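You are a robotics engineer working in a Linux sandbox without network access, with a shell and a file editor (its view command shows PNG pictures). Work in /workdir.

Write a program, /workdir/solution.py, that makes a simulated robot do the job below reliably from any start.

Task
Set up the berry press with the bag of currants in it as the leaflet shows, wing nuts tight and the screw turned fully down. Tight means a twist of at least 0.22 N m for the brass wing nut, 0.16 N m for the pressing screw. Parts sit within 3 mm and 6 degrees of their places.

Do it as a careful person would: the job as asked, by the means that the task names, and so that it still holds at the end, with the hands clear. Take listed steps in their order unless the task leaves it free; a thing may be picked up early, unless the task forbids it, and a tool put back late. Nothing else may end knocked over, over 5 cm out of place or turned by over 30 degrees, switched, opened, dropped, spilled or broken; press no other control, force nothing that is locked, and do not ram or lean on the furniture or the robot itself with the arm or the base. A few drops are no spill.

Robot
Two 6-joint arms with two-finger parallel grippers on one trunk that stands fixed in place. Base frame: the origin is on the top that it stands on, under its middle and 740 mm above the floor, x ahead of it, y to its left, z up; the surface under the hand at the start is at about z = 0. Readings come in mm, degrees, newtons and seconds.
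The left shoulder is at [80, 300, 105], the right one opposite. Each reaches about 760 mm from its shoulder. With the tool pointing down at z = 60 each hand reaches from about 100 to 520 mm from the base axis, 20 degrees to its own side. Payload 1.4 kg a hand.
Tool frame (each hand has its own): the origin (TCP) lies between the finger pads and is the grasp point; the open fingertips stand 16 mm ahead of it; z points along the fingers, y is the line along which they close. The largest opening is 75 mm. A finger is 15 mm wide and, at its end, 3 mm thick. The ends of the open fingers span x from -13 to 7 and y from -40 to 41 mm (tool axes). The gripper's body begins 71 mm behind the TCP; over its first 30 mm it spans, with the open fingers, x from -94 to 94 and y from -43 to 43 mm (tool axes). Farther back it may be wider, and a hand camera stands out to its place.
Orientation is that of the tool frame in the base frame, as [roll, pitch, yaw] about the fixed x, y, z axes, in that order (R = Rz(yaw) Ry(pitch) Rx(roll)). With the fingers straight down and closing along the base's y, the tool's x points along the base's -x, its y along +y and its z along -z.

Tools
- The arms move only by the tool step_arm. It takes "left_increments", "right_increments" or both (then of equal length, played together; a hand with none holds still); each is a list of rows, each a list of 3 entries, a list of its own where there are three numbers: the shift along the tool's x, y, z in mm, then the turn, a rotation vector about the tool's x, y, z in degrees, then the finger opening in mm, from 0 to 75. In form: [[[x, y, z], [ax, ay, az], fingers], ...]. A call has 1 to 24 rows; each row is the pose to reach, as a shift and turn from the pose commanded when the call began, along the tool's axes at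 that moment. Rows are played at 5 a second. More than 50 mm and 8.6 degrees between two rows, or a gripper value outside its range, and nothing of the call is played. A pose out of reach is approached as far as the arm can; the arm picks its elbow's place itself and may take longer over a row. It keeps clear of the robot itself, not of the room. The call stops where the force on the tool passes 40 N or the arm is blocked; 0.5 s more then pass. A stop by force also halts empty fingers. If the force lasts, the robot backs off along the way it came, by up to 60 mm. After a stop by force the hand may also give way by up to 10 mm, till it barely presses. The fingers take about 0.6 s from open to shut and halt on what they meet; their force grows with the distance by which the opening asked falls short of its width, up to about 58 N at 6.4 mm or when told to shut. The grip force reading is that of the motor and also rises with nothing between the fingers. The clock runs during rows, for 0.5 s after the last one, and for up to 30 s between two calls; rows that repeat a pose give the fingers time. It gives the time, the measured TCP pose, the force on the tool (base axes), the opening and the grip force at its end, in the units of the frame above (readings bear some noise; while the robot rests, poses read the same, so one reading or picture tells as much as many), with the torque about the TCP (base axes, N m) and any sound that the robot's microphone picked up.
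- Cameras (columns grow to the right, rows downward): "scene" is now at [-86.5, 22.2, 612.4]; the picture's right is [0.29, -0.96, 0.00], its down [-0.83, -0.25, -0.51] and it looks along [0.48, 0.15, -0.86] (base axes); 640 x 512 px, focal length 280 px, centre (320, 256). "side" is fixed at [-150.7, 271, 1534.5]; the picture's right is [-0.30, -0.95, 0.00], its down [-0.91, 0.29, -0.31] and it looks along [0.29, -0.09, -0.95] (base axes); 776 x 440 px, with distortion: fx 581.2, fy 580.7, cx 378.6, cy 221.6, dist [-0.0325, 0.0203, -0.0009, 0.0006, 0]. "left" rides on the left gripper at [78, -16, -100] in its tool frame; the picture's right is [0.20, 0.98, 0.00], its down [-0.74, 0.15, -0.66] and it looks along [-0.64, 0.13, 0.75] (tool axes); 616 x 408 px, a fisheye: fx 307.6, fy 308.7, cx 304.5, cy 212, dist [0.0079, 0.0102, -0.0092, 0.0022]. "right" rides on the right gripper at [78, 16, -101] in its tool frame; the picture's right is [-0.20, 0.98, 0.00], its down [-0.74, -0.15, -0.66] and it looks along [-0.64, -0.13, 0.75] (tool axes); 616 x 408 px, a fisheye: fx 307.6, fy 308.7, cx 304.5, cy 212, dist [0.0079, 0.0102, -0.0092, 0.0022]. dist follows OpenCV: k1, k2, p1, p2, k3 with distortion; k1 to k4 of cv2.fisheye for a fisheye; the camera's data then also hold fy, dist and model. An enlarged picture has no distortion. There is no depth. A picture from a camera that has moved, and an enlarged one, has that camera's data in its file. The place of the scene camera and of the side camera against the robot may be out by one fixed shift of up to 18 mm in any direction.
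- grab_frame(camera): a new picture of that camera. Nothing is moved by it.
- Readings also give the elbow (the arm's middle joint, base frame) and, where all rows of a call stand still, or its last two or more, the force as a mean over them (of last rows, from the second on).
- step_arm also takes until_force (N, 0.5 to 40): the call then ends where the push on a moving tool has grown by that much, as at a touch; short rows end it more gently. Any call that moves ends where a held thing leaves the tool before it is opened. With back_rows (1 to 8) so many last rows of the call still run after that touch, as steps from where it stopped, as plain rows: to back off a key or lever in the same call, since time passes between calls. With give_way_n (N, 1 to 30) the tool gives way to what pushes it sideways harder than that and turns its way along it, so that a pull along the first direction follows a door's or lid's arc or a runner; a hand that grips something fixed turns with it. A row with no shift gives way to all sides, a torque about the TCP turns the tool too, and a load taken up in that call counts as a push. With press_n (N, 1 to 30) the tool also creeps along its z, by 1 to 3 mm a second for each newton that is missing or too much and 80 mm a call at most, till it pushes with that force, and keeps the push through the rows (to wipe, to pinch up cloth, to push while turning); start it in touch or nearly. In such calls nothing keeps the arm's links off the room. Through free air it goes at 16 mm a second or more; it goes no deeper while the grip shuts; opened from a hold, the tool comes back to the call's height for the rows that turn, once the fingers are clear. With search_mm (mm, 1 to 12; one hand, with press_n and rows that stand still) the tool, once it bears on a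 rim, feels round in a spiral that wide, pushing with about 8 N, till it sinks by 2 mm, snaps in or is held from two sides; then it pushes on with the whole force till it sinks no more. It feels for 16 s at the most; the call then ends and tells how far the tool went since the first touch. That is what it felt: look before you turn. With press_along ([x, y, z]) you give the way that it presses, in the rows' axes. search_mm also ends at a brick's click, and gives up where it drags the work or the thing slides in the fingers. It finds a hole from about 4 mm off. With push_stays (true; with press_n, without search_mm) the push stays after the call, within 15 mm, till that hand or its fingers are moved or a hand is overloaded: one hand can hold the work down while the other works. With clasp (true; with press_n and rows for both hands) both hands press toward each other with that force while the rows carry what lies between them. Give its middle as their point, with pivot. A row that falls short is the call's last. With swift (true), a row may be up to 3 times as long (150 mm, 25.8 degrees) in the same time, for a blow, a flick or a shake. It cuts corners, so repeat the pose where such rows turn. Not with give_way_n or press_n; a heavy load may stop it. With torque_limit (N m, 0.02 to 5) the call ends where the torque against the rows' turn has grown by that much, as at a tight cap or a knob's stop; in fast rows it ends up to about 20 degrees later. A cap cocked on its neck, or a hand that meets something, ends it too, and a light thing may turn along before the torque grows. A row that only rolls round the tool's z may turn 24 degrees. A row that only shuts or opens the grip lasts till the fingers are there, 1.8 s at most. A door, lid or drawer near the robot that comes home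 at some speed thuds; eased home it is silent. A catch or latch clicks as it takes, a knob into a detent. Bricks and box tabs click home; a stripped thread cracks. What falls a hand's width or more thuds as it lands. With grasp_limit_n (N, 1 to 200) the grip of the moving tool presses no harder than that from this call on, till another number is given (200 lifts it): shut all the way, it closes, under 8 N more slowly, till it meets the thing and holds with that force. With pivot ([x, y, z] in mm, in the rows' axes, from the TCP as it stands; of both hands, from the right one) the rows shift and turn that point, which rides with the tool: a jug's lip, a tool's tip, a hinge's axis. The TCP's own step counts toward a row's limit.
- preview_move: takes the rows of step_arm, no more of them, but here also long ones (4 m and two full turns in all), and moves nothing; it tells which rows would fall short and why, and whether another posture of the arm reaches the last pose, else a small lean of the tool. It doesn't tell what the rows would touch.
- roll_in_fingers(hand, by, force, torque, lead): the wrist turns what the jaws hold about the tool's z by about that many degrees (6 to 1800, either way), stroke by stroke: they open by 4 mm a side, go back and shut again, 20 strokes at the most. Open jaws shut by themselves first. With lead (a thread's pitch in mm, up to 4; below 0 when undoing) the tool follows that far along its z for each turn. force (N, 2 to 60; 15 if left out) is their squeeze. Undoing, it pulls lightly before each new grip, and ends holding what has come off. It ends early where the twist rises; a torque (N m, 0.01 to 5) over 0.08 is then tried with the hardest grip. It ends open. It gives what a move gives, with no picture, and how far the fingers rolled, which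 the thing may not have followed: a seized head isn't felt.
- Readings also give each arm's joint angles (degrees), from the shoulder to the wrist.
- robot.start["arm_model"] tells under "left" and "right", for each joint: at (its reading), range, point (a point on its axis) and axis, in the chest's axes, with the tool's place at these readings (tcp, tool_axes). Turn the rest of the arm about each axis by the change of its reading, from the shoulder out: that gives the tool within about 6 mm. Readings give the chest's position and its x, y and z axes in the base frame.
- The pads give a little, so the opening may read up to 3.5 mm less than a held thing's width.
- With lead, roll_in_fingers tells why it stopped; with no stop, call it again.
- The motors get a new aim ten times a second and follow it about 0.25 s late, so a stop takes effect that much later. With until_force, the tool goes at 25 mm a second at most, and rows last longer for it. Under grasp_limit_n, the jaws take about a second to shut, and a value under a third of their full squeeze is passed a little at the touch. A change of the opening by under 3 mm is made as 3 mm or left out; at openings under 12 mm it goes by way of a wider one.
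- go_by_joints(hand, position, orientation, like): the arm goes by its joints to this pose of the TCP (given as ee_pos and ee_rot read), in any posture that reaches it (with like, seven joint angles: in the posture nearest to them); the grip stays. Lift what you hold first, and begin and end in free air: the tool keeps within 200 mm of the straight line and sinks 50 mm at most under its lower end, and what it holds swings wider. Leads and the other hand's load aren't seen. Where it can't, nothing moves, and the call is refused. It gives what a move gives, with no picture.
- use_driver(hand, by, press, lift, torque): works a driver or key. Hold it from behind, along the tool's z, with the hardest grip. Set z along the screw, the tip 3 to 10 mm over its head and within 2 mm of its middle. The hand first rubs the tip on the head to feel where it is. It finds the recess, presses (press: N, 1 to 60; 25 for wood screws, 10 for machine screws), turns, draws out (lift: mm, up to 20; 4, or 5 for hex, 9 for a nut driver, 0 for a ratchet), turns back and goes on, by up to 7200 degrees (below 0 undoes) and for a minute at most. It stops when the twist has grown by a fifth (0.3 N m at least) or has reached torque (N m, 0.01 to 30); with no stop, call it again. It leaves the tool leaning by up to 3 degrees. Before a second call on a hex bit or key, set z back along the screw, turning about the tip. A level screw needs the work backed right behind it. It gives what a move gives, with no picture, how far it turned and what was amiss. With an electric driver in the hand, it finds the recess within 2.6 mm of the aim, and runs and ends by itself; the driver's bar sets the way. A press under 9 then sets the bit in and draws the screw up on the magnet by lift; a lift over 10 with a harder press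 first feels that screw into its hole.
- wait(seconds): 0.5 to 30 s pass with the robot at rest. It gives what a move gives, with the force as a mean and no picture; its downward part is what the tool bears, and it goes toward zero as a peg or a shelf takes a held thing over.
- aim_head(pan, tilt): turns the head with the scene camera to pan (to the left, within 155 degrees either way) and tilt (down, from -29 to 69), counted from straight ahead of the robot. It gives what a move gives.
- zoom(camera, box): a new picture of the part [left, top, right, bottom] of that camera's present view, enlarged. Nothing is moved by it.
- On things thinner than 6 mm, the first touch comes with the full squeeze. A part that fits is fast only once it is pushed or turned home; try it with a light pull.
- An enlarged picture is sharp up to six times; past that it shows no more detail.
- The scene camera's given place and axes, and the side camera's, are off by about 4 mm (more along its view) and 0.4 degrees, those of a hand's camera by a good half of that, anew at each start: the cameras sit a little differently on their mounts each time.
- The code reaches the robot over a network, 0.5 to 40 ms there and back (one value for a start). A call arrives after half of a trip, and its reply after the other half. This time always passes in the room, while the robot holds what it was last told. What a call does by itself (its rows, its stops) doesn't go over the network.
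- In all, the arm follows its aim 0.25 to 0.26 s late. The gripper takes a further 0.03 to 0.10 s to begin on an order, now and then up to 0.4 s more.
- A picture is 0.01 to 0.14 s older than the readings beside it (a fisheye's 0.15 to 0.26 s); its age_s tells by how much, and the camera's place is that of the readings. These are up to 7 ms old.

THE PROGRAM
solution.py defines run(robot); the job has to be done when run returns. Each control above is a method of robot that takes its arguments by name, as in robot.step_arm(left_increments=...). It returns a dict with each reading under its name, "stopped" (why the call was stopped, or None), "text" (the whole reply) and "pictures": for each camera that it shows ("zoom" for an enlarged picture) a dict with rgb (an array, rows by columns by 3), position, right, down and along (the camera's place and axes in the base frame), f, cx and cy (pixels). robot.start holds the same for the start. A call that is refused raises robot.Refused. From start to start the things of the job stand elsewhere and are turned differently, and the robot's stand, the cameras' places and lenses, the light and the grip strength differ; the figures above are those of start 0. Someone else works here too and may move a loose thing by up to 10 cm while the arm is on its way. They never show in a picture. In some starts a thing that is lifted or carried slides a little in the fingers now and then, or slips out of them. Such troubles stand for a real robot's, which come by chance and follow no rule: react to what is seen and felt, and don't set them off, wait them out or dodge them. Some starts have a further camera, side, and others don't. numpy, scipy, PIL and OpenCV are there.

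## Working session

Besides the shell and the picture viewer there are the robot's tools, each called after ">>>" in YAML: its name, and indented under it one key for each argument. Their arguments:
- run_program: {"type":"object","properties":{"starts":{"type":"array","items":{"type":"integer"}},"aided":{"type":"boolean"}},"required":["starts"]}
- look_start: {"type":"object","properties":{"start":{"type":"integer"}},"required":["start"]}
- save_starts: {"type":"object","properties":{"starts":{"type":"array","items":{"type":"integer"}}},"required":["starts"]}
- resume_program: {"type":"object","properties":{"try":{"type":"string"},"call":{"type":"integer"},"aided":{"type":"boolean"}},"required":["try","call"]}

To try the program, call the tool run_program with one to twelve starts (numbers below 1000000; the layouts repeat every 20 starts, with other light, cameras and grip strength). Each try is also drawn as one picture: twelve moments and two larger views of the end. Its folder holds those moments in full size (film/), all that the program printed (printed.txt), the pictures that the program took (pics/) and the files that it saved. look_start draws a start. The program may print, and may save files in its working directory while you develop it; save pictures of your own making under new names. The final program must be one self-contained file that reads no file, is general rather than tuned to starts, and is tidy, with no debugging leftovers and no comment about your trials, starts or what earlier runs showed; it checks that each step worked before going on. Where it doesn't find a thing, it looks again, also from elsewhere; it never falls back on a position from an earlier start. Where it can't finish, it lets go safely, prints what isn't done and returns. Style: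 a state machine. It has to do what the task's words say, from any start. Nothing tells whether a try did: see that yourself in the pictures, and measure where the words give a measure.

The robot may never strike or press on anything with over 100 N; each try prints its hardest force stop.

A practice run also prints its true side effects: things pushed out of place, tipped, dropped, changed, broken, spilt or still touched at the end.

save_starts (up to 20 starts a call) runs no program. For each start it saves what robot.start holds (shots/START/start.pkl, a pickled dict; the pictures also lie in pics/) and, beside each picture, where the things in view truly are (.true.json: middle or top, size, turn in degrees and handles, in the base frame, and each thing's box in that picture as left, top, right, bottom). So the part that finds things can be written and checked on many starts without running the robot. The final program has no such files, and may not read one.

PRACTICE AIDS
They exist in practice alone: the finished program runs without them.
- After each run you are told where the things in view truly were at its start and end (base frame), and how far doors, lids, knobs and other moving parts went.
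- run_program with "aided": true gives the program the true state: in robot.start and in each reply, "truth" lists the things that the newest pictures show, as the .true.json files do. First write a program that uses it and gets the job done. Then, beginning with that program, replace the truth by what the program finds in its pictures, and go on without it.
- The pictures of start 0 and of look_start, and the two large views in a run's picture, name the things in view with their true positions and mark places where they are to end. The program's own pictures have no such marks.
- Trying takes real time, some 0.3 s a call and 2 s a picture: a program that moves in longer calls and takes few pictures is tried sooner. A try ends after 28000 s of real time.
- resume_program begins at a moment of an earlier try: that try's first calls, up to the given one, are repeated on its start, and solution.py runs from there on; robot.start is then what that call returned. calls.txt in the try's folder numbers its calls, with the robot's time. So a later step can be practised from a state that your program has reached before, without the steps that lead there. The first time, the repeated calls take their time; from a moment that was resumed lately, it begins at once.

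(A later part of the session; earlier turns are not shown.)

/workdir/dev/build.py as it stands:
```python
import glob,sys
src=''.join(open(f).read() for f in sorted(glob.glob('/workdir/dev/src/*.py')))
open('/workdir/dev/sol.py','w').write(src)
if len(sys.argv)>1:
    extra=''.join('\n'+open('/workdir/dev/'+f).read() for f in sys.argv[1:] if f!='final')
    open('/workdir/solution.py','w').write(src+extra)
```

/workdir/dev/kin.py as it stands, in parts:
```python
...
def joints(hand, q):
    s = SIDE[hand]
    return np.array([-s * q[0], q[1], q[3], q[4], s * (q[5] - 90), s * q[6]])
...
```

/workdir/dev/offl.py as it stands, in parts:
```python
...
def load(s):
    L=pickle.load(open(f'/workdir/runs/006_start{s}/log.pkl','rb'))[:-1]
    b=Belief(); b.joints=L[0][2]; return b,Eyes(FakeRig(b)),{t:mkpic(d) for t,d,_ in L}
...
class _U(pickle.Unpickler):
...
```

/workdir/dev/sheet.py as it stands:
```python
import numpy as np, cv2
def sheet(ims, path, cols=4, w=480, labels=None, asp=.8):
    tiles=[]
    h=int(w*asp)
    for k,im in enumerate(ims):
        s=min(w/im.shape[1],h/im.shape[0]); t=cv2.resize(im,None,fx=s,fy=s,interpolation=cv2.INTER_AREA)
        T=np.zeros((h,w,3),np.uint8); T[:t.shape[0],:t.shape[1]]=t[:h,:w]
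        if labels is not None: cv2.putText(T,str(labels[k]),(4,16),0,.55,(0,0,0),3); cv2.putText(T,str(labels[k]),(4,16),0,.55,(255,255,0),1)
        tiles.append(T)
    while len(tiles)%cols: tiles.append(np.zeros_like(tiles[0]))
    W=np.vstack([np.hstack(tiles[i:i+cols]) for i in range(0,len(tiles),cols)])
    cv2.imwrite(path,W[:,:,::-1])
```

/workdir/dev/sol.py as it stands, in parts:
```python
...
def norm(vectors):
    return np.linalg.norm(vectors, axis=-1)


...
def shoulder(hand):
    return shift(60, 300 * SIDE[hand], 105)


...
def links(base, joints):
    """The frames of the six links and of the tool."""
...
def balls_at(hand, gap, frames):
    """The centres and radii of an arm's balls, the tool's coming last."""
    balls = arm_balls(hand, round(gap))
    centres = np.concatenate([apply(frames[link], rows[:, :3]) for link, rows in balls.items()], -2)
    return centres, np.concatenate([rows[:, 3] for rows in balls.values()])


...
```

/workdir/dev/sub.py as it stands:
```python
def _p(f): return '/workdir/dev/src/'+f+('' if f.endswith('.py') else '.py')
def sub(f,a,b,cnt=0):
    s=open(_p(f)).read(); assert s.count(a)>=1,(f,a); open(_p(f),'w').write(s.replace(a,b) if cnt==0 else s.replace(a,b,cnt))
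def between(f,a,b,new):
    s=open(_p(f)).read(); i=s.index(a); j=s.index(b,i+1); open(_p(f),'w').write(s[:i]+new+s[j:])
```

```bash
cd /workdir/dev && cat src/e_planner.py
```

```text
# ---------------------------------------------------------------------------------- planning

WIDE_OPEN = 75
TRAVEL_CLEARANCE = 12
TALLEST_PART = 92
LEANS = (-24, -12, 0, 8, 16, 24, 32, 40, 48, 56)
STEEP_LEANS = (-56, -44, -32, -16, 0, 16, 32, 44, 56)


class Trouble(Exception):
    """Something did not go as it should."""


def park_joints(hand):
    return np.array([125 * SIDE[hand], 20, 75, 45, 0, 0.0])


@dataclass(frozen=True, eq=False)
class Grasp:
    """A way to hold a thing. The frame lies in the thing where the pads meet it, with y the closing line.

    In a rough grasp the thing may turn as the fingers shut: it only serves to move it into the open.
    """
    frame: np.ndarray
    lean: float
    width: float
    opening: float
    cost: float = 0
    round: bool = False
    rise: float = 1
    rough: bool = False

    @cached_property
    def tool(self):
        """The tool's pose in the thing's axes. However it leans, the fingertips end in the frame's xy plane."""
        angle = np.radians(self.lean)
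        lowest = 2.5 * np.cos(angle) + (10 * np.sin(angle) if angle > 0 else -7 * np.sin(angle))
        return self.frame @ shift(z=lowest) @ turn(Y, -self.lean) @ DOWN @ shift(1, 0, 2.5 - FINGERTIP)


ACROSS, BOTH_WAYS = turn(Z, 90), turn(Z, [90, -90])
BESIDE = ACROSS @ turn(Y, -90) @ shift(z=-4)


def family(frame, width, spare, cost=0, leans=LEANS, **more):
    """The grasps at one spot, with the fingers opened so much wider on each side before they shut."""
    opening = min(width + 2 * spare, WIDE_OPEN)
    return [Grasp(frame, lean, width, opening, cost + (lean / 32) ** 2, **more) for lean in leans]


def grid_grasps():
    yield from family(shift(z=4) @ ACROSS, 10.6, 7)
    for way in BOTH_WAYS:
        yield from family(shift(23, 0, 7) @ way, 56.7, 7, 0.6)
        yield from family(shift(37.5, 0, 7) @ way, 27.7, 7, 0.8)


def half_grasps():
    """By a stave at its top and, for a half that has fallen over, at its foot, by the last stave's edge or by a lug."""
    for stave, way in itertools.product(np.arange(-3.5, 4), BOTH_WAYS):
        wall, last = turn(Z, STAVE * stave) @ shift(56.2), abs(stave) > 3
        top, cost = shift(z=81 if last else 79.5) @ wall @ way, 0.15 * stave ** 2 + 2 * last
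        yield from family(top, 6.4, 8, cost)
        if abs(stave) > 2:
            yield from family(top, 6.4, 8, cost + 3, (-56, -44, 66))
            yield from family(shift(z=10.5) @ turn(X, 180) @ wall @ way, 6.4, 8, 1, (*STEEP_LEANS, 66))
        if last:
            below_lugs = shift(z=16 + 5 * np.sign(stave)) @ wall @ turn(X, -90 * np.sign(stave))
            yield from family(below_lugs @ way, 6.4, 8, 2, (0, -16), rise=0)
    lugs = shift(0, LUG_SPACING * np.array([-1, -1, 1]), [28.4, 64.4, 38.6])
    for lug, way, angle in itertools.product(lugs, turn(X, [90, -90]), range(0, 360, 24)):
        yield from family(lug @ way @ turn(Y, angle) @ shift(z=-5), 9.1, 7, 4, (0,), rise=0)


def pin_grasps():
    yield from family(shift(z=70), 14.8, 7, round=True)
    for way, (height, width, cost) in itertools.product(turn(Z, [0, 180]), ((74, 14.8, 1), (35, 7, 3))):
        yield from family(shift(z=height) @ BESIDE @ way, width, 7, cost, STEEP_LEANS, round=True, rise=0)


def bag_grasps():
    yield from family(shift(z=58), 17, 10, round=True)
    yield from family(shift(z=66) @ BESIDE, 17, 10, 3, (0, -16, -32), round=True, rise=0)


def disc_grasps():
    yield from family(shift(z=11), 37, 8, round=True)


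def yoke_grasps():
    for skew in (-28, -14, 0, 14, 28):
        yield from family(shift(z=3) @ turn(Z, 90 + skew), 33.8, 9, (skew / 28) ** 2, round=True)


def nut_grasps():
    """By the hub, across the wings of a nut that lies on its side, roughly, and across the wings of an upright one."""
    nut = KINDS["nut"]
    for skew in (-24, 0, 24):
        yield from family(shift(z=2) @ turn(Z, skew), 21, 9, (skew / 24) ** 2, round=True)
    for roll, way in itertools.product(NUT_ROLLS, BOTH_WAYS):
        on_side = shift(z=11.5) @ turn(Z, -roll) @ turn(X, -90) @ shift(z=-9.5) @ way
        yield from family(on_side, 42 * np.cos(np.radians(roll)), 7, 2, STEEP_LEANS, round=True, rise=0)
    for rest, way in itertools.product(turn(X, [90, 130]), turn(Z, [*range(-60, 61, 30), *range(120, 241, 30)])):
        frame = inv(nut.lying(rest)) @ way @ shift(z=2.5)
        points = apply(inv(frame), nut.shape.cloud(2))
        span = points[abs(points[:, 0]) < 11, 1]
        yield from family(frame @ shift(y=(span.min() + span.max()) / 2), np.ptp(span), 6, 6, (-16, 8, 32), rough=True)
    yield from family(shift(z=6) @ ACROSS, 43, 7, 1.5)


def screw_grasps():
    """By the head, by the spindle, and by either arm of the bar."""
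    yield from family(shift(z=71), 23.8, 8, round=True)
    spindle = shift(z=43) @ BESIDE @ turn(Z, 180)
    yield from family(spindle, 13.4, 8, 0.5, (40, 32, 24, 16, 0, -12), round=True, rise=0)
    for along, way in itertools.product((28, -28), turn(Z, [0, 180])):
        yield from family(shift(along, -5, BAR_HEIGHT) @ turn(X, -90) @ way, 11.8, 8, 2, (0, 16, 32), round=True)


GRASPS = {"grid": grid_grasps, "half": half_grasps, "pin": pin_grasps, "bag": bag_grasps, "disc": disc_grasps,
          "yoke": yoke_grasps, "nut": nut_grasps, "screw": screw_grasps}


@cache
def grasps_of(kind):
    """The grasps of a kind of thing in which the open fingers are clear of it, but for those that its symmetry adds."""
    surface = cKDTree(KINDS[kind].shape.cloud(2))

    def clear(grasp):
        balls = arm_balls("left", round(grasp.opening))[6]
        return (surface.query(apply(grasp.tool, balls[:, :3]))[0] > balls[:, 3] + 1).all()

    return list(filter(clear, GRASPS[kind]()))


def symmetries(kind):
    return turn(Z, np.arange(0, 360, kind.period or 15))


class Room:
    """What one arm has to keep clear of: the things, the mast, the table, itself and the other arm, parked."""
    FAR = 25

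    def __init__(self, belief, hand, without=(), above_all=False):
        self.belief, self.hand = belief, hand
        self.floor = TALLEST_PART if belief.missing and above_all else -2
        clouds = [MAST.cloud(8), TRUNK.cloud(8)]
        for name in belief.places:
            if name not in without and belief.places[name].parent not in SIDE:
                shape = kind_of(name).shape
                clouds.append(apply(belief.pose(name), shape.cloud(3 if shape.radius < 170 else 8)))
        other = other_hand(hand)
        centres, radii = balls_at(other, WIDE_OPEN, belief.frames(other, park_joints(other)))
        around = ball(1, HERE)[0][::4]
        clouds.append((centres[:, None] + radii[:, None, None] * around)[radii > 9].reshape(-1, 3))
        self.tree = cKDTree(np.vstack(clouds), balanced_tree=False, compact_nodes=False)

    def clearance(self, joints, gap, load=None):
        """The room that is left at each row of joints, beyond a margin that grows from fingertip to elbow."""
        frames = self.belief.frames(self.hand, joints)
        centres, radii = balls_at(self.hand, gap, frames)
        radii = radii + np.minimum(0.25 * radii, 6)
        if load is not None:
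            centres = np.concatenate([centres, apply(frames[-1], load)], 1)
            radii = np.r_[radii, np.full(len(load), 3)]
        room = centres[..., 2] - radii - self.floor
        room[:, :10] = self.FAR
        for group in (radii < 8, (radii >= 8) & (radii < 30), radii >= 30):
            distance = self.tree.query(centres[:, group], distance_upper_bound=radii[group].max() + self.FAR)[0]
            room[:, group] = np.minimum(room[:, group], distance - radii[group])
        column, wrist = slice(0, 8), slice(17, None, 2)
        own = norm(centres[:, column, None] - centres[:, None, wrist]) - radii[column, None] - radii[wrist]
        own[:, :3] -= 12
        return np.minimum(np.minimum(room[:, 3:].min(1, initial=self.FAR), own.min((1, 2))), self.FAR)

    def along(self, legs, count, gap, load):
        """The least clearance on each leg, a pair of postures, tested so many times."""
        joints = np.linspace(legs[:, 0], legs[:, 1], count + 1, axis=1)[:, 1:]
        return self.clearance(joints.reshape(-1, 6), gap, load).reshape(len(legs), -1).min(1)

    def escape(self, joints, gap, load):
        """Waypoints that lead up out of a tight place, and the clearance at the last."""
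        random = np.random.default_rng(0)
        path, room = [joints], self.clearance(joints[None], gap, load)[0]
        while room < 1.5 * TRAVEL_CLEARANCE and len(path) < 9:
            tool = self.belief.frames(self.hand, path[-1])[-1]
            middle = shift(*(tool[:3, 3] if load is None else apply(tool, load).mean(0)))
            steps = random.normal(0, (8, 8, 5, 5, 5, 5), (90, 6)) * random.uniform(0, 1, (90, 1)) + (0, 0, 22, 0, 0, 0)
            ends = self.belief.joints_for(self.hand, middle @ twist(steps) @ inv(middle) @ tool)
            ends = ends[joint_room(ends) > min(joint_room(path[-1]), 4)]
            if not len(ends):
                break
            rooms = self.clearance(ends, gap, load)
            best = np.argsort(-rooms - 0.4 * np.minimum(joint_room(ends), 20) + 0.15 * norm(ends - path[-1]))[:20]
            legs = np.stack([np.tile(path[-1], (len(best), 1)), ends[best]], 1)
            best = best[self.along(legs, 6, gap, load) > min(room - 0.7, 5)]
            if not len(best):
                break
            path.append(ends[best[0]])
            room = rooms[best[0]]
        return path, room

    def cross(self, start, end, gap, load, needed, count, spread):
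        """Waypoints of a short way, low with a load, through a net of so many postures. Else None."""
        @cache
        def clear(a, b):
            return self.along(nodes[None, [a, b]], int(norm(nodes[a] - nodes[b]) / 1.2) + 1, gap, load)[0] >= needed

        random = np.random.default_rng(0)
        detours = random.normal((0, -18, 0, -8, 0, 0), (9, 12, 16, 18, 7, 9), (count, 6))
        detours *= random.uniform(0, spread, (count, 1))
        nodes = start + random.uniform(-0.2, 1.2, (count, 1)).clip(0, 1) * (end - start) + detours
        nodes = np.clip(nodes, LOWEST + (8, 50, 35, 4, 8, 3), HIGHEST - 3)
        nodes = np.vstack([start, end, nodes[self.clearance(nodes, gap, load) > needed + 3]])
        tips = links(HERE, nodes)[-1][:, :3, 3]
        lengths = norm(nodes[:, None] - nodes) + 0.15 * norm(tips[:, None] - tips)
        near = lengths.argsort(1).argsort(1) < np.where(np.arange(len(nodes)) < 2, 40, 14)[:, None]
        near[0, 1] = True
        heights = (tips[:, None, 2] + tips[:, 2]).clip(0) * (load is not None)
        costs = (near | near.T) * (5 + lengths * (1 + heights / 400))
        for _ in range(200):
            onward, path = dijkstra(costs, indices=1, return_predecessors=True)[1], [0]
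            while onward[path[-1]] >= 0:
                path.append(onward[path[-1]])
            blocked = [leg for leg in itertools.pairwise(path) if not clear(*leg)]
            if not blocked:
                break
            for a, b in blocked:
                costs[a, b] = costs[b, a] = 0
        if blocked or len(path) == 1:
            return None
        kept = [0]
        while kept[-1] != 1:
            kept.append(next(node for node in path[::-1] if clear(kept[-1], node)))
        return list(nodes[kept[1:]])

    def route(self, goal, gap, load=None):
        """A way from where the arm is to the goal, as waypoints that lead out, across and in. Else None."""
        out, first = self.escape(self.belief.joints[self.hand], gap, load)
        back, last = self.escape(goal, gap, load)
        for count, spread, wanted in zip((0, 250, 1000, 1200), (0, 1.5, 3, 3), (TRAVEL_CLEARANCE,) * 3 + (5,)):
            if across := self.cross(out[-1], back[-1], gap, load, min(first - 1, last - 1, wanted), count, spread):
                return out[1:], across, back[-2::-1]
        return None


def joint_cost(joints):
    """How awkward a run of postures is; infinite where one is out of reach."""
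    room = joint_room(joints).min(-1)
    backward = np.maximum(abs(joints[..., 0]) - 90, 0)
    strain = np.nan_to_num((backward / 15) ** 2 + (joints[..., 4] / 70) ** 2 + (joints[..., 5] / 140) ** 2).mean(-1)
    return np.where(room > 1, strain + np.maximum(1 - room / 13, 0) ** 2 * 3.5, np.inf)


def back_off(tool, distance, rise=1):
    """The tool drawn back along its fingers, and as much upward as the rise says."""
    way = np.multiply.outer(rise, (0, 0, 1)) - tool[..., :3, 2]
    return shift(*np.moveaxis(way / norm(way)[..., None] * distance, -1, 0)) @ tool


HOVER = 40
REGRASP, EASY, AWKWARD = 2.5, 5.5, 12
SIGHT = np.array([-0.57, 0, 0.82])


def stances(belief, hand, tracks, grasps, room=None, slack=0):
    """The cost of holding a thing along each track, a run of its poses ending at rest, with each grasp."""
    costs = np.full((len(tracks), len(grasps)), np.inf)
    for column, grasp in enumerate(grasps):
        rests, balls = tracks[:, -1] @ grasp.tool, arm_balls(hand, round(grasp.opening))[6]
        rows = np.flatnonzero(rests[:, 2, 2] < -0.15)
        rows = rows[(rests[rows, 2, :3] @ balls[:, :3].T - balls[:, 3]).min(1) + rests[rows, 2, 3] > -2]
        if not len(rows):
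            continue
        hovers = [back_off(rests[rows, None], distance, grasp.rise) for distance in (HOVER / 2, HOVER)]
        joints = belief.joints_for(hand, np.concatenate([tracks[rows] @ grasp.tool, *hovers], 1))
        strain = joint_cost(joints)
        best = np.argsort(strain)[:min(np.isfinite(strain).sum(), 10)]
        if room is None:
            costs[rows, column] = strain
        elif len(best):
            shut, opened = (room.clearance(part.reshape(-1, 6), gap).reshape(len(best), -1).min(1)
                            for part, gap in ((joints[best, :-3], grasp.width), (joints[best, -3:], grasp.opening)))
            clearance = np.minimum(shut, opened)
            crowding = np.where(clearance > 0, 3 / (1 + abs(clearance)), 3 - clearance)
            costs[rows[best], column] = np.where(clearance > -slack, strain[best] + crowding, np.inf)
    return costs


@dataclass
class Move:
    """One carrying of a thing: the turn that names its pose for the grasp, and the pose in which it ends."""
    hand: str
    grasp: Grasp
    symmetry: np.ndarray
    seat: np.ndarray
    lift: float
    cost: float
    final: bool = True


def raised(poses, heights):
    """Tracks that come straight down on to each of the poses."""
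    return shift(z=heights) @ poses[:, None]


def unfitness(name, grasp):
    """How ill a grasp serves to fit a part: the bag can hide the basket, and a nut has to be seen from above."""
    if grasp.rough:
        return np.inf
    if name.startswith("nut") and not grasp.rise:
        slant = np.degrees(np.arccos(-grasp.tool[2, :3] @ SIGHT))
        return (slant / 30) ** 2 if slant < 72 else np.inf
    return 3 * (name == "bag" and grasp.lean > 32)


def plan_move(belief, name, tracks, in_place, banned, slack):
    """The best next move of a thing toward one of the tracks: straight there, or to a place to regrasp it.

    With slack, the hand may come so much nearer to other things in picking it up.
    """
    kind, grasps = kind_of(name), grasps_of(name.split()[0])
    lift = 0 if in_place else 45 if belief.places[name].parent == "holder" else 25
    own = np.array([grasp.cost for grasp in grasps])
    turns = symmetries(kind)
    rooms = {hand: Room(belief, hand, [name]) for hand in SIDE}
    if in_place:
        turns = inv(belief.pose(name)) @ shift(*belief.pose(name)[:3, 3] - tracks[0, -1, :3, 3]) @ tracks[:, -1]
        turns = symmetries(kind)[[abs(wrap(yaw_of(symmetries(kind)) - yaw)).argmin() for yaw in yaw_of(turns)]]
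    starts = raised(belief.pose(name) @ turns, [lift, 0])
    picks = {hand: stances(belief, hand, starts, grasps, rooms[hand], slack) + own for hand in SIDE}
    for hand, grasp in banned:
        unlikeness = norm(untwist(inv(grasp.tool) @ [other.tool for other in grasps]))
        picks[hand] += (grasp in grasps) * 1.5 * np.exp(-(unlikeness / 25) ** 2)

    def best(hand, tracks, places):
        totals = picks[hand].min(0) + places.min(0)
        column = totals.argmin()
        row = picks[hand][:, column].argmin()
        return Move(hand, grasps[column], turns[row], tracks[row if in_place else places[:, column].argmin(), -1],
                    lift, totals[column])

    unfit = np.array([unfitness(name, grasp) for grasp in grasps])
    places = {hand: stances(belief, hand, tracks, grasps, rooms[hand]) + unfit for hand in SIDE}
    choice = min((best(hand, tracks, places[hand]) for hand in SIDE), key=lambda move: move.cost)
    goals = {hand: places[hand].min(0) for hand in SIDE}
    for rest in () if in_place else kind.rests:
        righter = tilt_of(rest) < tilt_of(belief.pose(name)) - 15
        if choice.cost < (EASY if rest is kind.rests[0] else AWKWARD if righter else np.inf):
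            break
        stops = raised((free_spots(belief, name, rest)[:, None] @ turns).reshape(-1, 4, 4), [25, 0])
        rough = {hand: stances(belief, hand, stops, grasps).reshape(-1, len(turns), len(grasps)).min(1)
                 for hand in SIDE}
        stops = stops.reshape(-1, len(turns), 2, 4, 4)
        first = np.min([rough[hand] + picks[hand].min(0) for hand in SIDE], (0, 2))
        second = np.min([rough[hand] + own + goals[hand] for hand in SIDE], (0, 2))
        for stop in stops[np.argsort(first + second)[:min(np.isfinite(first + second).sum(), 8)]]:
            there = {hand: stances(belief, hand, stop, grasps, rooms[hand]) for hand in SIDE}
            move = min((best(hand, stop, there[hand]) for hand in SIDE), key=lambda move: move.cost)
            onward = min((there[hand].min(0) + own + goals[hand]).min() for hand in SIDE)
            move.cost, move.final = REGRASP + 0.5 * move.cost + onward, False
            choice = min(choice, move, key=lambda move: move.cost)
        for hand in SIDE:
            goals[hand] = np.minimum(goals[hand], (rough[hand] + second[:, None]).min(0, initial=np.inf) + REGRASP)
    return choice if np.isfinite(choice.cost) else None


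def plan_rest(belief, name, hand, grasp):
    """A move that sets the held thing down on the table, if need be just as it hangs in the fingers. Else None."""
    hanging = Grasp(HERE, 16, 0, 0).tool @ inv(grasp.tool)
    for rest in (*kind_of(name).rests, shift(*-hanging[:3, 3]) @ hanging):
        spots = (free_spots(belief, name, rest)[:, None] @ symmetries(kind_of(name))).reshape(-1, 4, 4)
        costs = stances(belief, hand, raised(spots, [25, 0]), [grasp], Room(belief, hand))[:, 0]
        if np.isfinite(costs).any():
            return Move(hand, grasp, HERE, spots[costs.argmin()], 25, costs.min(), False)
    return None


def free_spots(belief, name, rest):
    """Poses in which a thing could be set down, turned so, on a clear part of the table."""
    kind, press = kind_of(name), belief.pose("press")
    others = [apply(belief.pose(other), kind_of(other).shape.cloud(8)) for other in belief.places if other != name]
    spots = np.array(list(itertools.product(range(120, 500, 50), range(-550, 551, 50))))
    spots = spots[abs(spots[:, 1] - press[1, 3]) < 500]
    clear = cKDTree(np.vstack(others + [MAST.cloud(8)])[:, :2]).query(spots)[0] > kind.shape.radius + 22
    spots = spots[clear][np.argsort(norm(spots[clear] - (250, 0)))[:24]]
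    yaws = turn(Z, np.arange(0, 360 if tilt_of(rest) else kind.period or 1, 30))
    return (shift(*spots.T)[:, None] @ yaws @ kind.lying(rest)).reshape(-1, 4, 4)


def plan_shove(belief, name, attempt):
    """A hand, and the poses of its tool, with which the shut fingers push a thing toward more room. Else None."""
    pose, spots = belief.pose(name), free_spots(belief, name, HERE)[:, :3, 3]
    loose = [part for part in PARTS if part in belief.places and belief.places[part].parent == "table"]
    others, fixed = Surroundings(belief, name), Surroundings(belief, name, loose)
    points = apply(pose, kind_of(name).shape.cloud(4))
    middle, tracks, costs, random = points.mean(0), [], [], np.random.default_rng(attempt)
    for way, length in itertools.product(turn(Z, np.arange(0, 360, 15))[:, :3, :3], (45, 75, 110)):
        slid = shift(*np.outer(way[:, 0], np.linspace(15, length, 6))) @ pose
        if fixed.near(slid, 5).any():
            continue
        crowding = 60 * others.near(slid, 8).mean() + 8 * others.near(slid, 25).mean() + random.uniform(0, 2)
        crowding += sum(others.near(slid[-1], distance).any() for distance in (8, 25, 45))
        local = (points - middle) @ way
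        along = local[abs(local[:, 1]) < 8, 0].min() - 18 + np.array([0, 0, 0, 0.5, 1]) * (length + 12)
        remoteness = norm((spots - middle - length * way[:, 0])[:, :2]).min(initial=300)
        for height in (points[:, 2].min() + 5, max(middle[2] - 5, 5)):
            tracks.append((*middle[:2], height) + np.outer(along, way[:, 0]) + np.outer((45, 22, 0, 0, 0), (0, 0, 1)))
            costs.append(remoteness / 25 + crowding + height / 60)
    if not tracks:
        return None
    leans = [Grasp(HERE, lean, 0, 0).tool for lean in (-20, 8, 30, 50)]
    leans = (turn(Z, np.arange(0, 360, 30))[:, None] @ leans).reshape(-1, 1, 4, 4)
    tools, options = (shift(*np.moveaxis(tracks, -1, 0))[:, None] @ leans).reshape(-1, 5, 4, 4), []
    for hand in SIDE:
        joints = belief.joints_for(hand, tools)
        totals = joint_cost(joints) + np.repeat(costs, len(leans))
        whole, firm = Room(belief, hand), Room(belief, hand, loose)
        for rows in np.array_split(np.argsort(totals)[:np.isfinite(totals).sum()], 24):
            for room, leg, count in ((whole, [2, 2], 1), (whole, [2, 0], 3), (firm, [2, 3], 6), (firm, [3, 4], 4)):
                rows = rows[room.along(joints[rows][:, leg], count, 0, None) > 1] if len(rows) else rows
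            if len(rows):
                options.append((totals[rows[0]], hand, tools[rows[0]]))
                break
    return min(options, key=lambda option: option[0])[1:] if options else None


def viewpoint(belief, hand, point, distance, wrist):
    """Joints, near to these two wrist angles, from which a hand's camera looks down at a point. Else None."""
    bearing, lean, roll, far = np.array(list(itertools.product(
        range(0, 360, 15), range(0, 71, 10), range(-120, 121, 20), (distance, 1.25 * distance)))).T
    aims = camera_mount(hand) + np.outer(far, (-0.41, 0, 0.91))
    tools = shift(*point) @ turn(Z, bearing) @ turn(Y, -lean) @ DOWN @ turn(Z, roll) @ shift(*-aims.T)
    slant = np.degrees(np.arccos((apply(tools, [camera_mount(hand)])[:, 0, 2] - point[2]) / far))
    joints = belief.joints_for(hand, tools)
    costs = norm(joints[:, 4:] - wrist) + 0.2 * norm(joints - belief.joints[hand]) + slant + far / 2
    fit = (joint_room(joints) > 6) & (slant < 45)
    joints = joints[fit][np.argsort(costs[fit])[:400]]
    if not len(joints):
        return None
    return next(iter(joints[Room(belief, hand, above_all=True).clearance(joints, WIDE_OPEN) >= Room.FAR]), None)


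NUT_OPENING, ENTRY_HEIGHT = 54, 32
STIR_RADIUS, BAR_LEAD = 40, 20
MOST_STROKES, MOST_STIRS = 45, 70


@dataclass
class Turning:
    """How a hand goes round a thread: its tool's pose at bearing zero, and the torques met while it ran freely.

    With a radius the tool keeps its orientation and circles; without, it swings from the first bearing to the last.
    It comes and goes best near the bearing of entry.
    """
    hand: str
    tool: np.ndarray
    radius: float = 0
    first: float = 0
    last: float = 0
    entry: float = 0
    drags: list = field(default_factory=list)

    @property
    def drag(self):
        return np.clip(np.median(self.drags or [0.1]), 0.03, 0.2)

    def tools(self, centre, bearings):
        if self.radius:
            return centre @ turn(Z, bearings) @ shift(self.radius) @ turn(Z, -bearings) @ self.tool
        return centre @ turn(Z, bearings) @ self.tool

    def bearing(self, part, tool):
        frame = tool @ inv(self.tool)
        if self.radius:
            return np.degrees(np.arctan2(*(frame[:2, 3] - part[:2, 3])[::-1]))
        return self.last + wrap(yaw_of(frame) - self.last)


def heading(hand, pose):
    return np.degrees(np.arctan2(*(pose[:2, 3] - shoulder(hand)[:2, 3])[::-1]))


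def plan_strokes(belief, name, travel):
    """The hand and lean that swing farthest round a nut, all the way down."""
    centres = shift(*belief.pose(name)[:3, 3]) @ shift(z=[0, -travel])[:, None]
    options = []
    for hand in SIDE:
        room = Room(belief, hand, [name])
        bearings = heading(hand, centres[0, 0]) + np.arange(80, -81, -4)
        for lean in (24, 32, 40):
            turning = Turning(hand, Grasp(shift(z=4.5), lean, 0, 0).tool)
            joints = belief.joints_for(hand, turning.tools(centres, bearings))
            free = (joint_room(joints) > 2.5).all(0)
            if free.any():
                free[free] = (room.clearance(joints[:, free].reshape(-1, 6), NUT_OPENING).reshape(2, -1) > 0).all(0)
            for start, end in np.flatnonzero(np.diff(np.r_[0, free, 0])).reshape(-1, 2):
                options.append((min(4 * (end - start), 124) - lean / 2, start, end, bearings, turning))
    score, start, end, bearings, turning = max(options, key=lambda option: option[0], default=[0] * 5)
    if score < 60:
        raise Trouble("no hand can swing round the nut")
    turning.first, turning.last = bearings[start], bearings[end - 1]
    above = belief.joints_for(turning.hand, turning.tools(centres[0] @ shift(z=ENTRY_HEIGHT), bearings[start:end]))
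    turning.entry = bearings[start + joint_room(above).argmax()]
    return turning


def plan_stirring(belief, name, travel):
    """The hand and orientation with which the fingertips best go round with the screw's bar, all the way down."""
    centres = shift(*belief.pose(name)[:3, 3]) @ shift(z=[ENTRY_HEIGHT, -travel])[:, None]
    options = []
    for hand in SIDE:
        room = Room(belief, hand, [name])
        for aside, lean in itertools.product((0, -25, 25), (32, 40, 48)):
            forward = heading(hand, centres[0, 0]) + aside
            tool = turn(Z, forward) @ shift(5, 0, BAR_HEIGHT - 14) @ Grasp(HERE, lean, 0, 0).tool
            turning = Turning(hand, tool, STIR_RADIUS, entry=forward + 90)
            joints = belief.joints_for(hand, turning.tools(centres, np.arange(0, 360, 30))).reshape(-1, 6)
            cost = joint_cost(joints) + (lean / 40) ** 2 + norm(centres[0, 0, :2, 3] - shoulder(hand)[:2, 3]) / 300
            if np.isfinite(cost) and room.clearance(joints, 0).min() > 3:
                options.append((cost, turning))
    if not options:
        raise Trouble("no hand can go round with the screw")
    return min(options, key=lambda option: option[0])[1]
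```

```bash
cd /workdir/dev && grep -h "out of reach, app" ../runs/0[34]*/log.txt | sed 's/.*step_arm \(.\).*@ \([-0-9. ]*\) F.*arm can: row [0-9, to]*(row [0-9]*: /\1 \2 /' | cut -c1-150 | awk '{k=$1" "int($2/15)" "int($3/15)" "int($4/15); if(!(k in s)){s[k]=1; print}}' | head -60
```

```text
r 423.9 -32.1 263.9 joint 4 at its end (1 is at the shoulder); short by 5.0 mm and 0.0 degrees)
r 300.2 -129.9 169.2 joint 4 at its end (1 is at the shoulder); short by 4.0 mm and 0.0 degrees)
r 91.1 -43.7 56.6 the arm would meet the robot's body; short by 6.0 mm and 1.0 degrees)
r 98.5 -41.3 65.8 the arm would meet the robot's body; short by 10.0 mm and 1.0 degrees)
r 374.8 -485.8 37.6 joint 4 at its end (1 is at the shoulder); short by 3.0 mm and 2.0 degrees)
r 378.5 -486.3 41.9 joint 4 at its end (1 is at the shoulder); short by 5.0 mm and 0.0 degrees)
r 533.5 58.8 79.5 joint 6 at its end (1 is at the shoulder); short by 6.0 mm and 2.0 degrees)
l 328.6 161.2 222.2 joint 4 at its end (1 is at the shoulder); short by 12.0 mm and 0.0 degrees)
r 96.6 -140.4 99.5 the arm would meet the robot's body; short by 3.0 mm and 0.0 degrees)
r 104.4 -138.4 85.6 the arm would meet the robot's body; short by 5.0 mm and 0.0 degrees)
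r 86.4 -142.8 108.4 the arm would meet the robot's body; short by 8.0 mm and 0.0 degrees)
l 109.3 77.7 107.7 the arm would meet the robot's body; short by 4.0 mm and 2.0 degrees)
l 71.8 148.7 39.5 the arm would meet the robot's body; short by 21.0 mm and 7.0 degrees)
l 102.4 152.4 55.7 the arm would meet the robot's body; short by 12.0 mm and 5.0 degrees)
l 265.8 450.7 112.7 joint 3 at its end (1 is at the shoulder); short by 3.0 mm and 1.0 degrees)
l 163.4 -336.6 71.9 the arm would meet the other arm; short by 3.0 mm and 2.0 degrees)
r 50.6 -87.2 50.3 the arm would meet the robot's body; short by 8.0 mm and 0.0 degrees)
r 14.7 -70.5 71.5 the arm would meet the robot's body; short by 7.0 mm and 0.0 degrees)
r 16.2 -68.9 71.3 the arm would meet the robot's body; short by 7.0 mm and 0.0 degrees)
r 49.3 -91.4 53.8 the arm would meet the robot's body; short by 4.0 mm and 2.0 degrees)
r 44.0 -83.2 73.7 the arm would meet the robot's body; short by 5.0 mm and 1.0 degrees)
r 302.4 -18.7 162.4 the arm can't take that pose from this posture; short by 0.0 mm and 3.0 degrees)
l 344.3 135.6 222.5 joint 4 at its end (1 is at the shoulder); short by 5.0 mm and 0.0 degrees)
r 173.2 -124.6 61.2 the arm would meet the robot's body; short by 4.0 mm and 2.0 degrees)
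r 174.7 -117.0 24.6 the arm would meet the robot's body; short by 6.0 mm and 0.0 degrees)
l 164.6 149.5 38.2 the arm would meet the robot's body; short by 7.0 mm and 0.0 degrees)
```

```bash
cd /workdir/dev && grep -n "TRUNK\|^MAST" src/b_shapes.py src/a_geometry.py; grep -n -A32 "^def arm_balls" src/*.py | cut -d- -f3- ; grep -n -A12 "^def balls_at" src/*.py | cut -d- -f3-; head -30 t52.py; ls ../runs/041_start81/st | grep -n recover;  ls ../runs/041_start76/st | grep recover; grep -l "robot's body" ../runs/*/log.txt | wc -l
```

```text
src/b_shapes.py:237:MAST = Shape([tube(0, 50, 0, 15), hull([(x - z * 0.29, y, z) for x in (-28, 28) for y in (-28, 28) for z in (0, 480)])])
src/b_shapes.py:238:TRUNK = Shape([tube(0, 46, 0, 350)])
src/a_geometry.py:161:def arm_balls(hand, gap):
    """Balls that cover an arm: for each link, rows of x, y, z and radius."""
    def chain(start, end, count):
        return np.linspace(start, end, count)

    tool = [chain((-44, 0, -166, 34), (-44, 0, -100, 34), 4), chain((-30, 0, -125, 10), (*camera_mount(hand), 10), 8),
            [(*camera_mount(hand), 19)]]
    tool += [chain((x, -36, -80, 15), (x, 36, -80, 15), 5) for x in (-80, -56, -32, -8)]
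    tool.append(chain((-78, -24, -63, 15), (-78, 24, -63, 15), 4))
    for side in (1, -1):
        for z, back, radius, count in ((13.5, -5, 2, 4), (8, -9, 2.5, 4), (1, -14, 3.5, 4), (-8, -20, 5, 4),
                                       (-20, -30, 7, 4), (-35, -42, 9.5, 4), (-52, -52, 12, 4), (-68, -62, 14, 4)):
            y = side * (gap / 2 + radius)
            tool.append(chain((10 - radius, y, z, radius), (back, y, z, radius), count))
    return {0: chain((0, 0, -70, 48), (10, 0, 0, 52), 3), 1: chain((0, 0, 40, 44), (0, 0, UPPER_ARM, 48), 7),
            2: chain((20, 0, 50, 44), (FOREARM, 0, FOREARM_RISE, 42), 7),
            3: np.array([(0, 0, -40, 42), (55, 0, -70, 38), (55, 0, -35, 38)]), 6: np.vstack(tool)}


def balls_at(hand, gap, frames):
    """The centres and radii of an arm's balls, the tool's coming last."""
    balls = arm_balls(hand, round(gap))
    centres = np.concatenate([apply(frames[link], rows[:, :3]) for link, rows in balls.items()], -2)
    return centres, np.concatenate([rows[:, 3] for rows in balls.values()])

src/a_geometry.py:180:def balls_at(hand, gap, frames):
    """The centres and radii of an arm's balls, the tool's coming last."""
    balls = arm_balls(hand, round(gap))
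    centres = np.concatenate([apply(frames[link], rows[:, :3]) for link, rows in balls.items()], -2)
    return centres, np.concatenate([rows[:, 3] for rows in balls.values()])

from offl import *
from offl import _U
import sys
# replay discover, and list the adopted guess with its share and tints
for f in sorted(glob.glob('/workdir/runs/03[6-9]*/kp/d*.pkl')):
    run=f.split('/')[-3]; n=int(os.path.basename(f)[1:5])
    b,gap,p,name,pt=_U(open(f,'rb')).load()
    if name.split()[0] not in sys.argv[1:]: continue
    old=[l for l in open(f'/workdir/runs/{run}/log.txt') if l.startswith(f'[{n} ') and 'discover' in l]
    if not old or 'FOUND' not in old[0]: continue
    r=FakeRig(b); r.gap=gap; e=Eyes(r); ok=e.discover(name,p,pt)
    o=old[0].split('FOUND')[1].split()
    if ok:
        m=e.match(p,name)[0] or Match(inv(b.eye(p))@b.pose(name),0,0,0); print(run[1:3],run[-2:],n,p.camera[0],name,'old',*o[:3],'new',b.middle(name).round(),f'q{m.quality:.2f} v{m.in_view:.2f} t{e.tints(p,name)[0]:.2f} c{e.credit(p,name,m):.2f}')
    else: print(run[1:3],run[-2:],n,p.camera[0],name,'old',*o[:3],'NO')
135:0679_1033.20_recover.pkl
138:0699_1057.90_recover.pkl
0596_813.50_recover.pkl
6
```

```bash
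cd /workdir/dev && export OMP_NUM_THREADS=1 && cat offl.py | head -40; cat > t60.py <<'E'
from offl import *
from offl import _U
for f,hand in (('041_start81/st/0679_1033.20_recover.pkl','left'),('041_start81/st/0699_1057.90_recover.pkl','left'),('041_start76/st/0596_813.50_recover.pkl','right')):
    u=_U(open('/workdir/runs/'+f,'rb')); u.robot=None; j=u.load(); b=j.belief
    fr=links(shoulder(hand),b.joints[hand]); c,r=balls_at(hand,j.rig.gap[hand],fr)
    d=norm(c[:,:2])-r; k=np.argsort(d)[:3]; print(f,b.joints[hand].round(),fr[-1][:3,3].round())
    for i in k: print('  trunk',i,c[i].round(),r[i],d[i].round(1))
    own=norm(c[:8,None]-c[None,17:])-r[:8,None]-r[17:]; i,m=np.unravel_index(own.argmin(),own.shape); print('  own',i,m+17,c[i].round(),c[m+17].round(),r[m+17],own.min().round(1))
    for i in range(3):
        m=own[i].argmin(); print('    col',i,c[i].round(),c[m+17].round(),r[m+17],own[i].min().round(1))
E
python3 t60.py
```

```text
from sol import *
import sol,pickle,time,json,glob
from sheet import sheet
np.set_printoptions(precision=2,suppress=True,linewidth=170)
def truth(s):
    th={}
    for f in glob.glob(f'/workdir/shots/{s%20}/pics/*.true.json'):
        for t in json.load(open(f))['things']: th[(t['name'],tuple(t['centre']))]=t
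    out={}
    for t in th.values():
        n=t['name']; k=[k for k in('holder','grid','half','pin','bag','disc','yoke','nut','screw','leaflet','basin') if k in n][0]
        c=t['centre']; T=shift(c[0],c[1])@turn(Z,t['yaw'])
        if k in('grid','yoke'): T=T@turn(Z,90)
        if k=='half': T=T@turn(Z,180)@shift(-26.5)
        if k=='pin': T=T@shift(z=6)
        if k=='screw': T=T@KINDS['screw'].rests[0]@shift(z=-43) if t['tilt']>45 else T@shift(z=6)
        if k=='screw' and t['tilt']>45: T[2,3]=6.6
        if k=='leaflet': T=T@turn(Z,90)@shift(-96)
        if k in('half','pin','nut'): k+=' 2' if k+' 1' in out else ' 1'
        out[k]=T
    return out
class FakeRig:
    def __init__(s,b): s.belief=b; s.gap={h:75 for h in SIDE}
def mkpic(d):
    p=Picture.__new__(Picture); p.__dict__.update(d); p.camera='scene'; return p
def draw(eyes,pic,names=None,scale=1):
    b=eyes.belief; im=cv2.resize(pic.rgb,None,fx=scale,fy=scale,interpolation=cv2.INTER_CUBIC).copy()
    for n in names or b.places:
        T=inv(b.eye(pic))@b.pose(n); f=Fit(pic,kind_of(n).shape,T,np.zeros((6,6)),eyes.cover(pic,[n]))
        for u,v in ((f.trace(T)[1]+.5)*scale-.5).round().astype(int): im[v,u]=(0,255,255)
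    return im
def load(s):
    L=pickle.load(open(f'/workdir/runs/006_start{s}/log.pkl','rb'))[:-1]
    b=Belief(); b.joints=L[0][2]; return b,Eyes(FakeRig(b)),{t:mkpic(d) for t,d,_ in L}
STARTS=[0,1,2,3,4,6,7,8,10,13,15,17]
import os
class _U(pickle.Unpickler):
    def persistent_load(s,i): return None if i=='robot' else getattr(sol,i[2:])
def state(run,n=None):
    fs=sorted(glob.glob(f'/workdir/runs/{run}/st/*.pkl')); fs=[f for f in fs if n is None or int(os.path.basename(f)[:4])<=n]
041_start81/st/0679_1033.20_recover.pkl [-67. -44. 156.  37.  21.  32.] [165. 150.  38.]
  trunk 18 [126. 142. 229.] 38.0 152.1
  trunk 19 [119. 159. 259.] 38.0 160.7
  trunk 48 [111. 140. 107.] 15.0 163.4
  own 2 32 [ 64. 291. 105.] [ 50. 196.  71.] 19.0 30.3
    col 0 [ 60. 300.  35.] [ 50. 196.  71.] 19.0 43.0
    col 1 [ 62. 295.  70.] [ 50. 196.  71.] 19.0 30.6
    col 2 [ 64. 291. 105.] [ 50. 196.  71.] 19.0 30.3
041_start81/st/0699_1057.90_recover.pkl [-68. -44. 155.  37.  22.  32.] [164. 149.  39.]
  trunk 18 [124. 142. 230.] 38.0 150.2
  trunk 19 [117. 158. 260.] 38.0 159.1
  trunk 48 [110. 139. 108.] 15.0 162.6
  own 2 32 [ 64. 291. 105.] [ 50. 196.  71.] 19.0 30.3
    col 0 [ 60. 300.  35.] [ 50. 196.  71.] 19.0 43.3
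    col 1 [ 62. 295.  70.] [ 50. 196.  71.] 19.0 30.8
    col 2 [ 64. 291. 105.] [ 50. 196.  71.] 19.0 30.3
041_start76/st/0596_813.50_recover.pkl [ 58. -29. 152.  27.  -1.  -3.] [ 175. -117.   25.]
  trunk 47 [ 139. -108.  110.] 15.0 160.9
  trunk 42 [151. -91. 122.] 15.0 161.3
  trunk 52 [ 127. -125.   98.] 15.0 163.0
  own 2 32 [  65. -292.  105.] [  95. -205.   71.] 19.0 26.3
    col 0 [  60. -300.   35.] [  95. -205.   71.] 19.0 40.4
    col 1 [  63. -296.   70.] [  95. -205.   71.] 19.0 27.2
    col 2 [  65. -292.  105.] [  95. -205.   71.] 19.0 26.3
```

```bash
cd /workdir/dev && export OMP_NUM_THREADS=1 && cat t5.py; cp -r src src_bak9; python3 - <<'E'
from sub import *
sub('e_planner.py','slice(17, None, 2)','slice(18, None, 2)',1)
sub('e_planner.py','own[:, :3] -= 12','own[:, :3] -= 18',1)
E
(time python3 t5.py all 0 1 2 3 4 5 6 7 8 9 10 11 12 13 14 15 16 17 18 19 > /tmp/t5_old.txt) 2>&1 | grep real; python3 build.py; (time python3 t5.py all 0 1 2 3 4 5 6 7 8 9 10 11 12 13 14 15 16 17 18 19 > /tmp/t5_new.txt) 2>&1 | grep real; wc /tmp/t5_*.txt; head -5 /tmp/t5_new.txt
```

```text
from offl import *
import sys
PR={0:(350,150),1:(300,-100),2:(350,250),3:(350,50),4:(350,200),5:(350,-50),6:(350,150),7:(350,-250),8:(350,250),9:(350,50),10:(350,-50),11:(300,0),12:(350,50),13:(350,-50),14:(350,50),15:(350,-150),16:(350,-50),17:(350,200),18:(350,200),19:(350,-50)}
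def world(s):
    b=Belief(); b.joints={h:park_joints(h) for h in SIDE}
    for n,T in truth(s).items(): b.put(n,'table',T,np.zeros(6))
    b.put('press','table',shift(*PR[s]),np.zeros(6))
    for n in ('pin 1','pin 2','screw'):
        if n in b.places and 'holder' in b.places and tilt_of(b.pose(n))<10: b.put(n,'holder',b.relative(n,'holder'),np.zeros(6))
    return b
def job(b):
    j=Job.__new__(Job); j.belief=b; j.done={}; j.seats={}; j.attempts=Counter(); j.banned=[]; j.troubles=Counter(); j.corrections=Counter(); j.take_hand=lambda h:None; return j
def walk(s,only='all',b=None):
    b=b or world(s); j=job(b); t0=time.time(); out=[]
    for step in STEPS:
        k=step.kind; txt=''; n=next(n for n in PARTS if n.startswith(k) and n not in j.done.values())
        if not any(x.startswith(k) and x not in j.done.values() for x in b.places): out.append(n+' ?'); j.done[step.title]=n; j.seats[step.title]=step.seat; b.put(n,'press',step.seat,np.zeros(6)); continue
        for it in range(4 if only=='all' or k in only else 0):
            try: j.plan()
            except Trouble: txt+='NONE'; break
            m=j.move; n=j.name; h=m.hand
            txt+=f"{h[0]}{m.grasp.lean}"+(f"w{m.grasp.width:.0f}z{m.grasp.frame[2,3]:.0f}" if k in('grid','screw') else '')+f"({m.cost:.1f})"
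            if Room(b,h).route(b.joints_for(h,j.grasping(HOVER)),m.grasp.opening) is None: txt+='[NOPICK]'
            b.joints[h]=b.joints_for(h,shift(z=m.lift)@j.grasping())
            r=Room(b,h,[n]).route(b.joints_for(h,j.target(j.way[0])@m.grasp.tool),m.grasp.width,apply(inv(m.grasp.tool),kind_of(n).shape.cloud(7)))
            txt+='[NOWAY]' if r is None else ''
            b.joints[h]=park_joints(h)
            if m.final: break
            b.put(n,'table',m.seat,np.zeros(6)); txt+='>'
        b.put(n,'press',step.seat,np.zeros(6)); j.name=n
        if step.travel and txt:
            try:
                t=(plan_strokes if k=='nut' else plan_stirring)(b,n,step.travel); txt+=f"/{t.hand[0]}{t.first-t.last:.0f}"
                j.turning=t; j.hand=t.hand
                q=b.joints_for(t.hand,t.tools(shift(*b.pose(n)[:3,3])@shift(z=ENTRY_HEIGHT),t.entry))
                if joint_room(q)<2 or Room(b,t.hand).route(q,54*(k=='nut')) is None: txt+='[NOENTRY]'
            except Trouble: txt+='/NOTURN'
        b.put(n,'press',step.seat@shift(z=-step.travel),np.zeros(6)); j.done[step.title]=n; j.seats[step.title]=step.seat
        if txt: out.append(k[:2]+':'+txt)
    print(s,' '.join(out),round(time.time()-t0),flush=True)
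if __name__=='__main__':
  for s in map(int,sys.argv[2:]): walk(s,sys.argv[1])
real	4m48.316s
Still running in the background as job /tmp/bash_jobs.1000/c586efaf8cd7 (pid 13066).
```

```bash
cd /workdir/dev; ls /tmp/bash_jobs.1000/c586efaf8cd7; cat /tmp/bash_jobs.1000/c586efaf8cd7/rc 2>/dev/null; wc -l /tmp/t5_*.txt; grep -n "slice(1\|own\[:, :3\]" src/e_planner.py
```

```text
pid
rc
stderr
stdout
waiter
0
  20 /tmp/t5_new.txt
  20 /tmp/t5_old.txt
  40 total
172:        column, wrist = slice(0, 8), slice(18, None, 2)
174:        own[:, :3] -= 18
```

```bash
cd /workdir/dev && python3 - <<'E'
for a,b in zip(open('/tmp/t5_old.txt'),open('/tmp/t5_new.txt')):
    a,b=a.split(),b.split()
    d=[f'{x} -> {y}' for x,y in zip(a[1:-1],b[1:-1]) if x!=y]
    print(a[0],'; '.join(d))
E
grep -c "NO" /tmp/t5_old.txt /tmp/t5_new.txt
```

```text
0 ha:l24(1.5) -> ha:l24(2.0)
1 sc:r0w13z43(8.8)>l40w13z43(5.2)/r0 -> sc:r0w13z43(8.9)>l40w13z43(5.2)/r0
2 
3 ha:l24(1.7) -> ha:l24(1.8); pi:r32(1.8) -> pi:r32(2.0)
4 ha:l16(4.6)>l24(1.3) -> ha:l8(4.8)>l24(1.3)
5 pi:r32(2.4) -> pi:r32(2.5)
6 ha:l0(6.3)>l24(1.4) -> ha:l8(6.8)>l24(1.6)
7 
8 ha:l8(6.1)>l24(1.6) -> ha:l0(6.6)>l24(1.6)
9 pi:r32(1.8) -> pi:r32(1.9)
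10 pi:r24(1.3) -> pi:r24(1.4); nu:r32(2.1)/l120 -> nu:r32(2.6)/l120; nu:r24(2.3)/r120 -> nu:r24(2.6)/r120
11 ha:l8(4.7)>l32(1.7) -> ha:l8(4.8)>l32(1.8); pi:r24(1.4) -> pi:r24(1.5); pi:r32(2.4) -> pi:r32(2.6); nu:r24(2.0)/r120 -> nu:r24(3.2)/r120
12 ha:l24(1.5) -> ha:l24(1.6); pi:r32(1.8) -> pi:r32(1.9); pi:r40(3.2) -> pi:l56(4.6)
13 pi:r24(1.3) -> pi:r24(1.4); pi:r32(4.2) -> pi:r32(4.6); nu:r32(1.9)/l120 -> nu:r32(2.4)/l120; nu:r24(2.1)/r120 -> nu:r24(2.8)/r120
14 ha:l24(1.6) -> ha:l24(1.7); pi:r32(1.6) -> pi:r32(1.7)
15 ha:r24(2.7) -> ha:r16(3.2); sc:r-12w13z43(9.8)>r24w13z43(5.7)/r0 -> sc:r-12w13z43(9.8)>r24w13z43(5.8)/r0
16 pi:r24(1.2) -> pi:r24(1.3); pi:r32(2.2) -> pi:r32(2.3)
17 
18 
19 di:r24(1.0) -> di:l24(1.0); nu:r24(3.3)/r120 -> nu:r24(3.4)/r120
/tmp/t5_old.txt:0
/tmp/t5_new.txt:0
```

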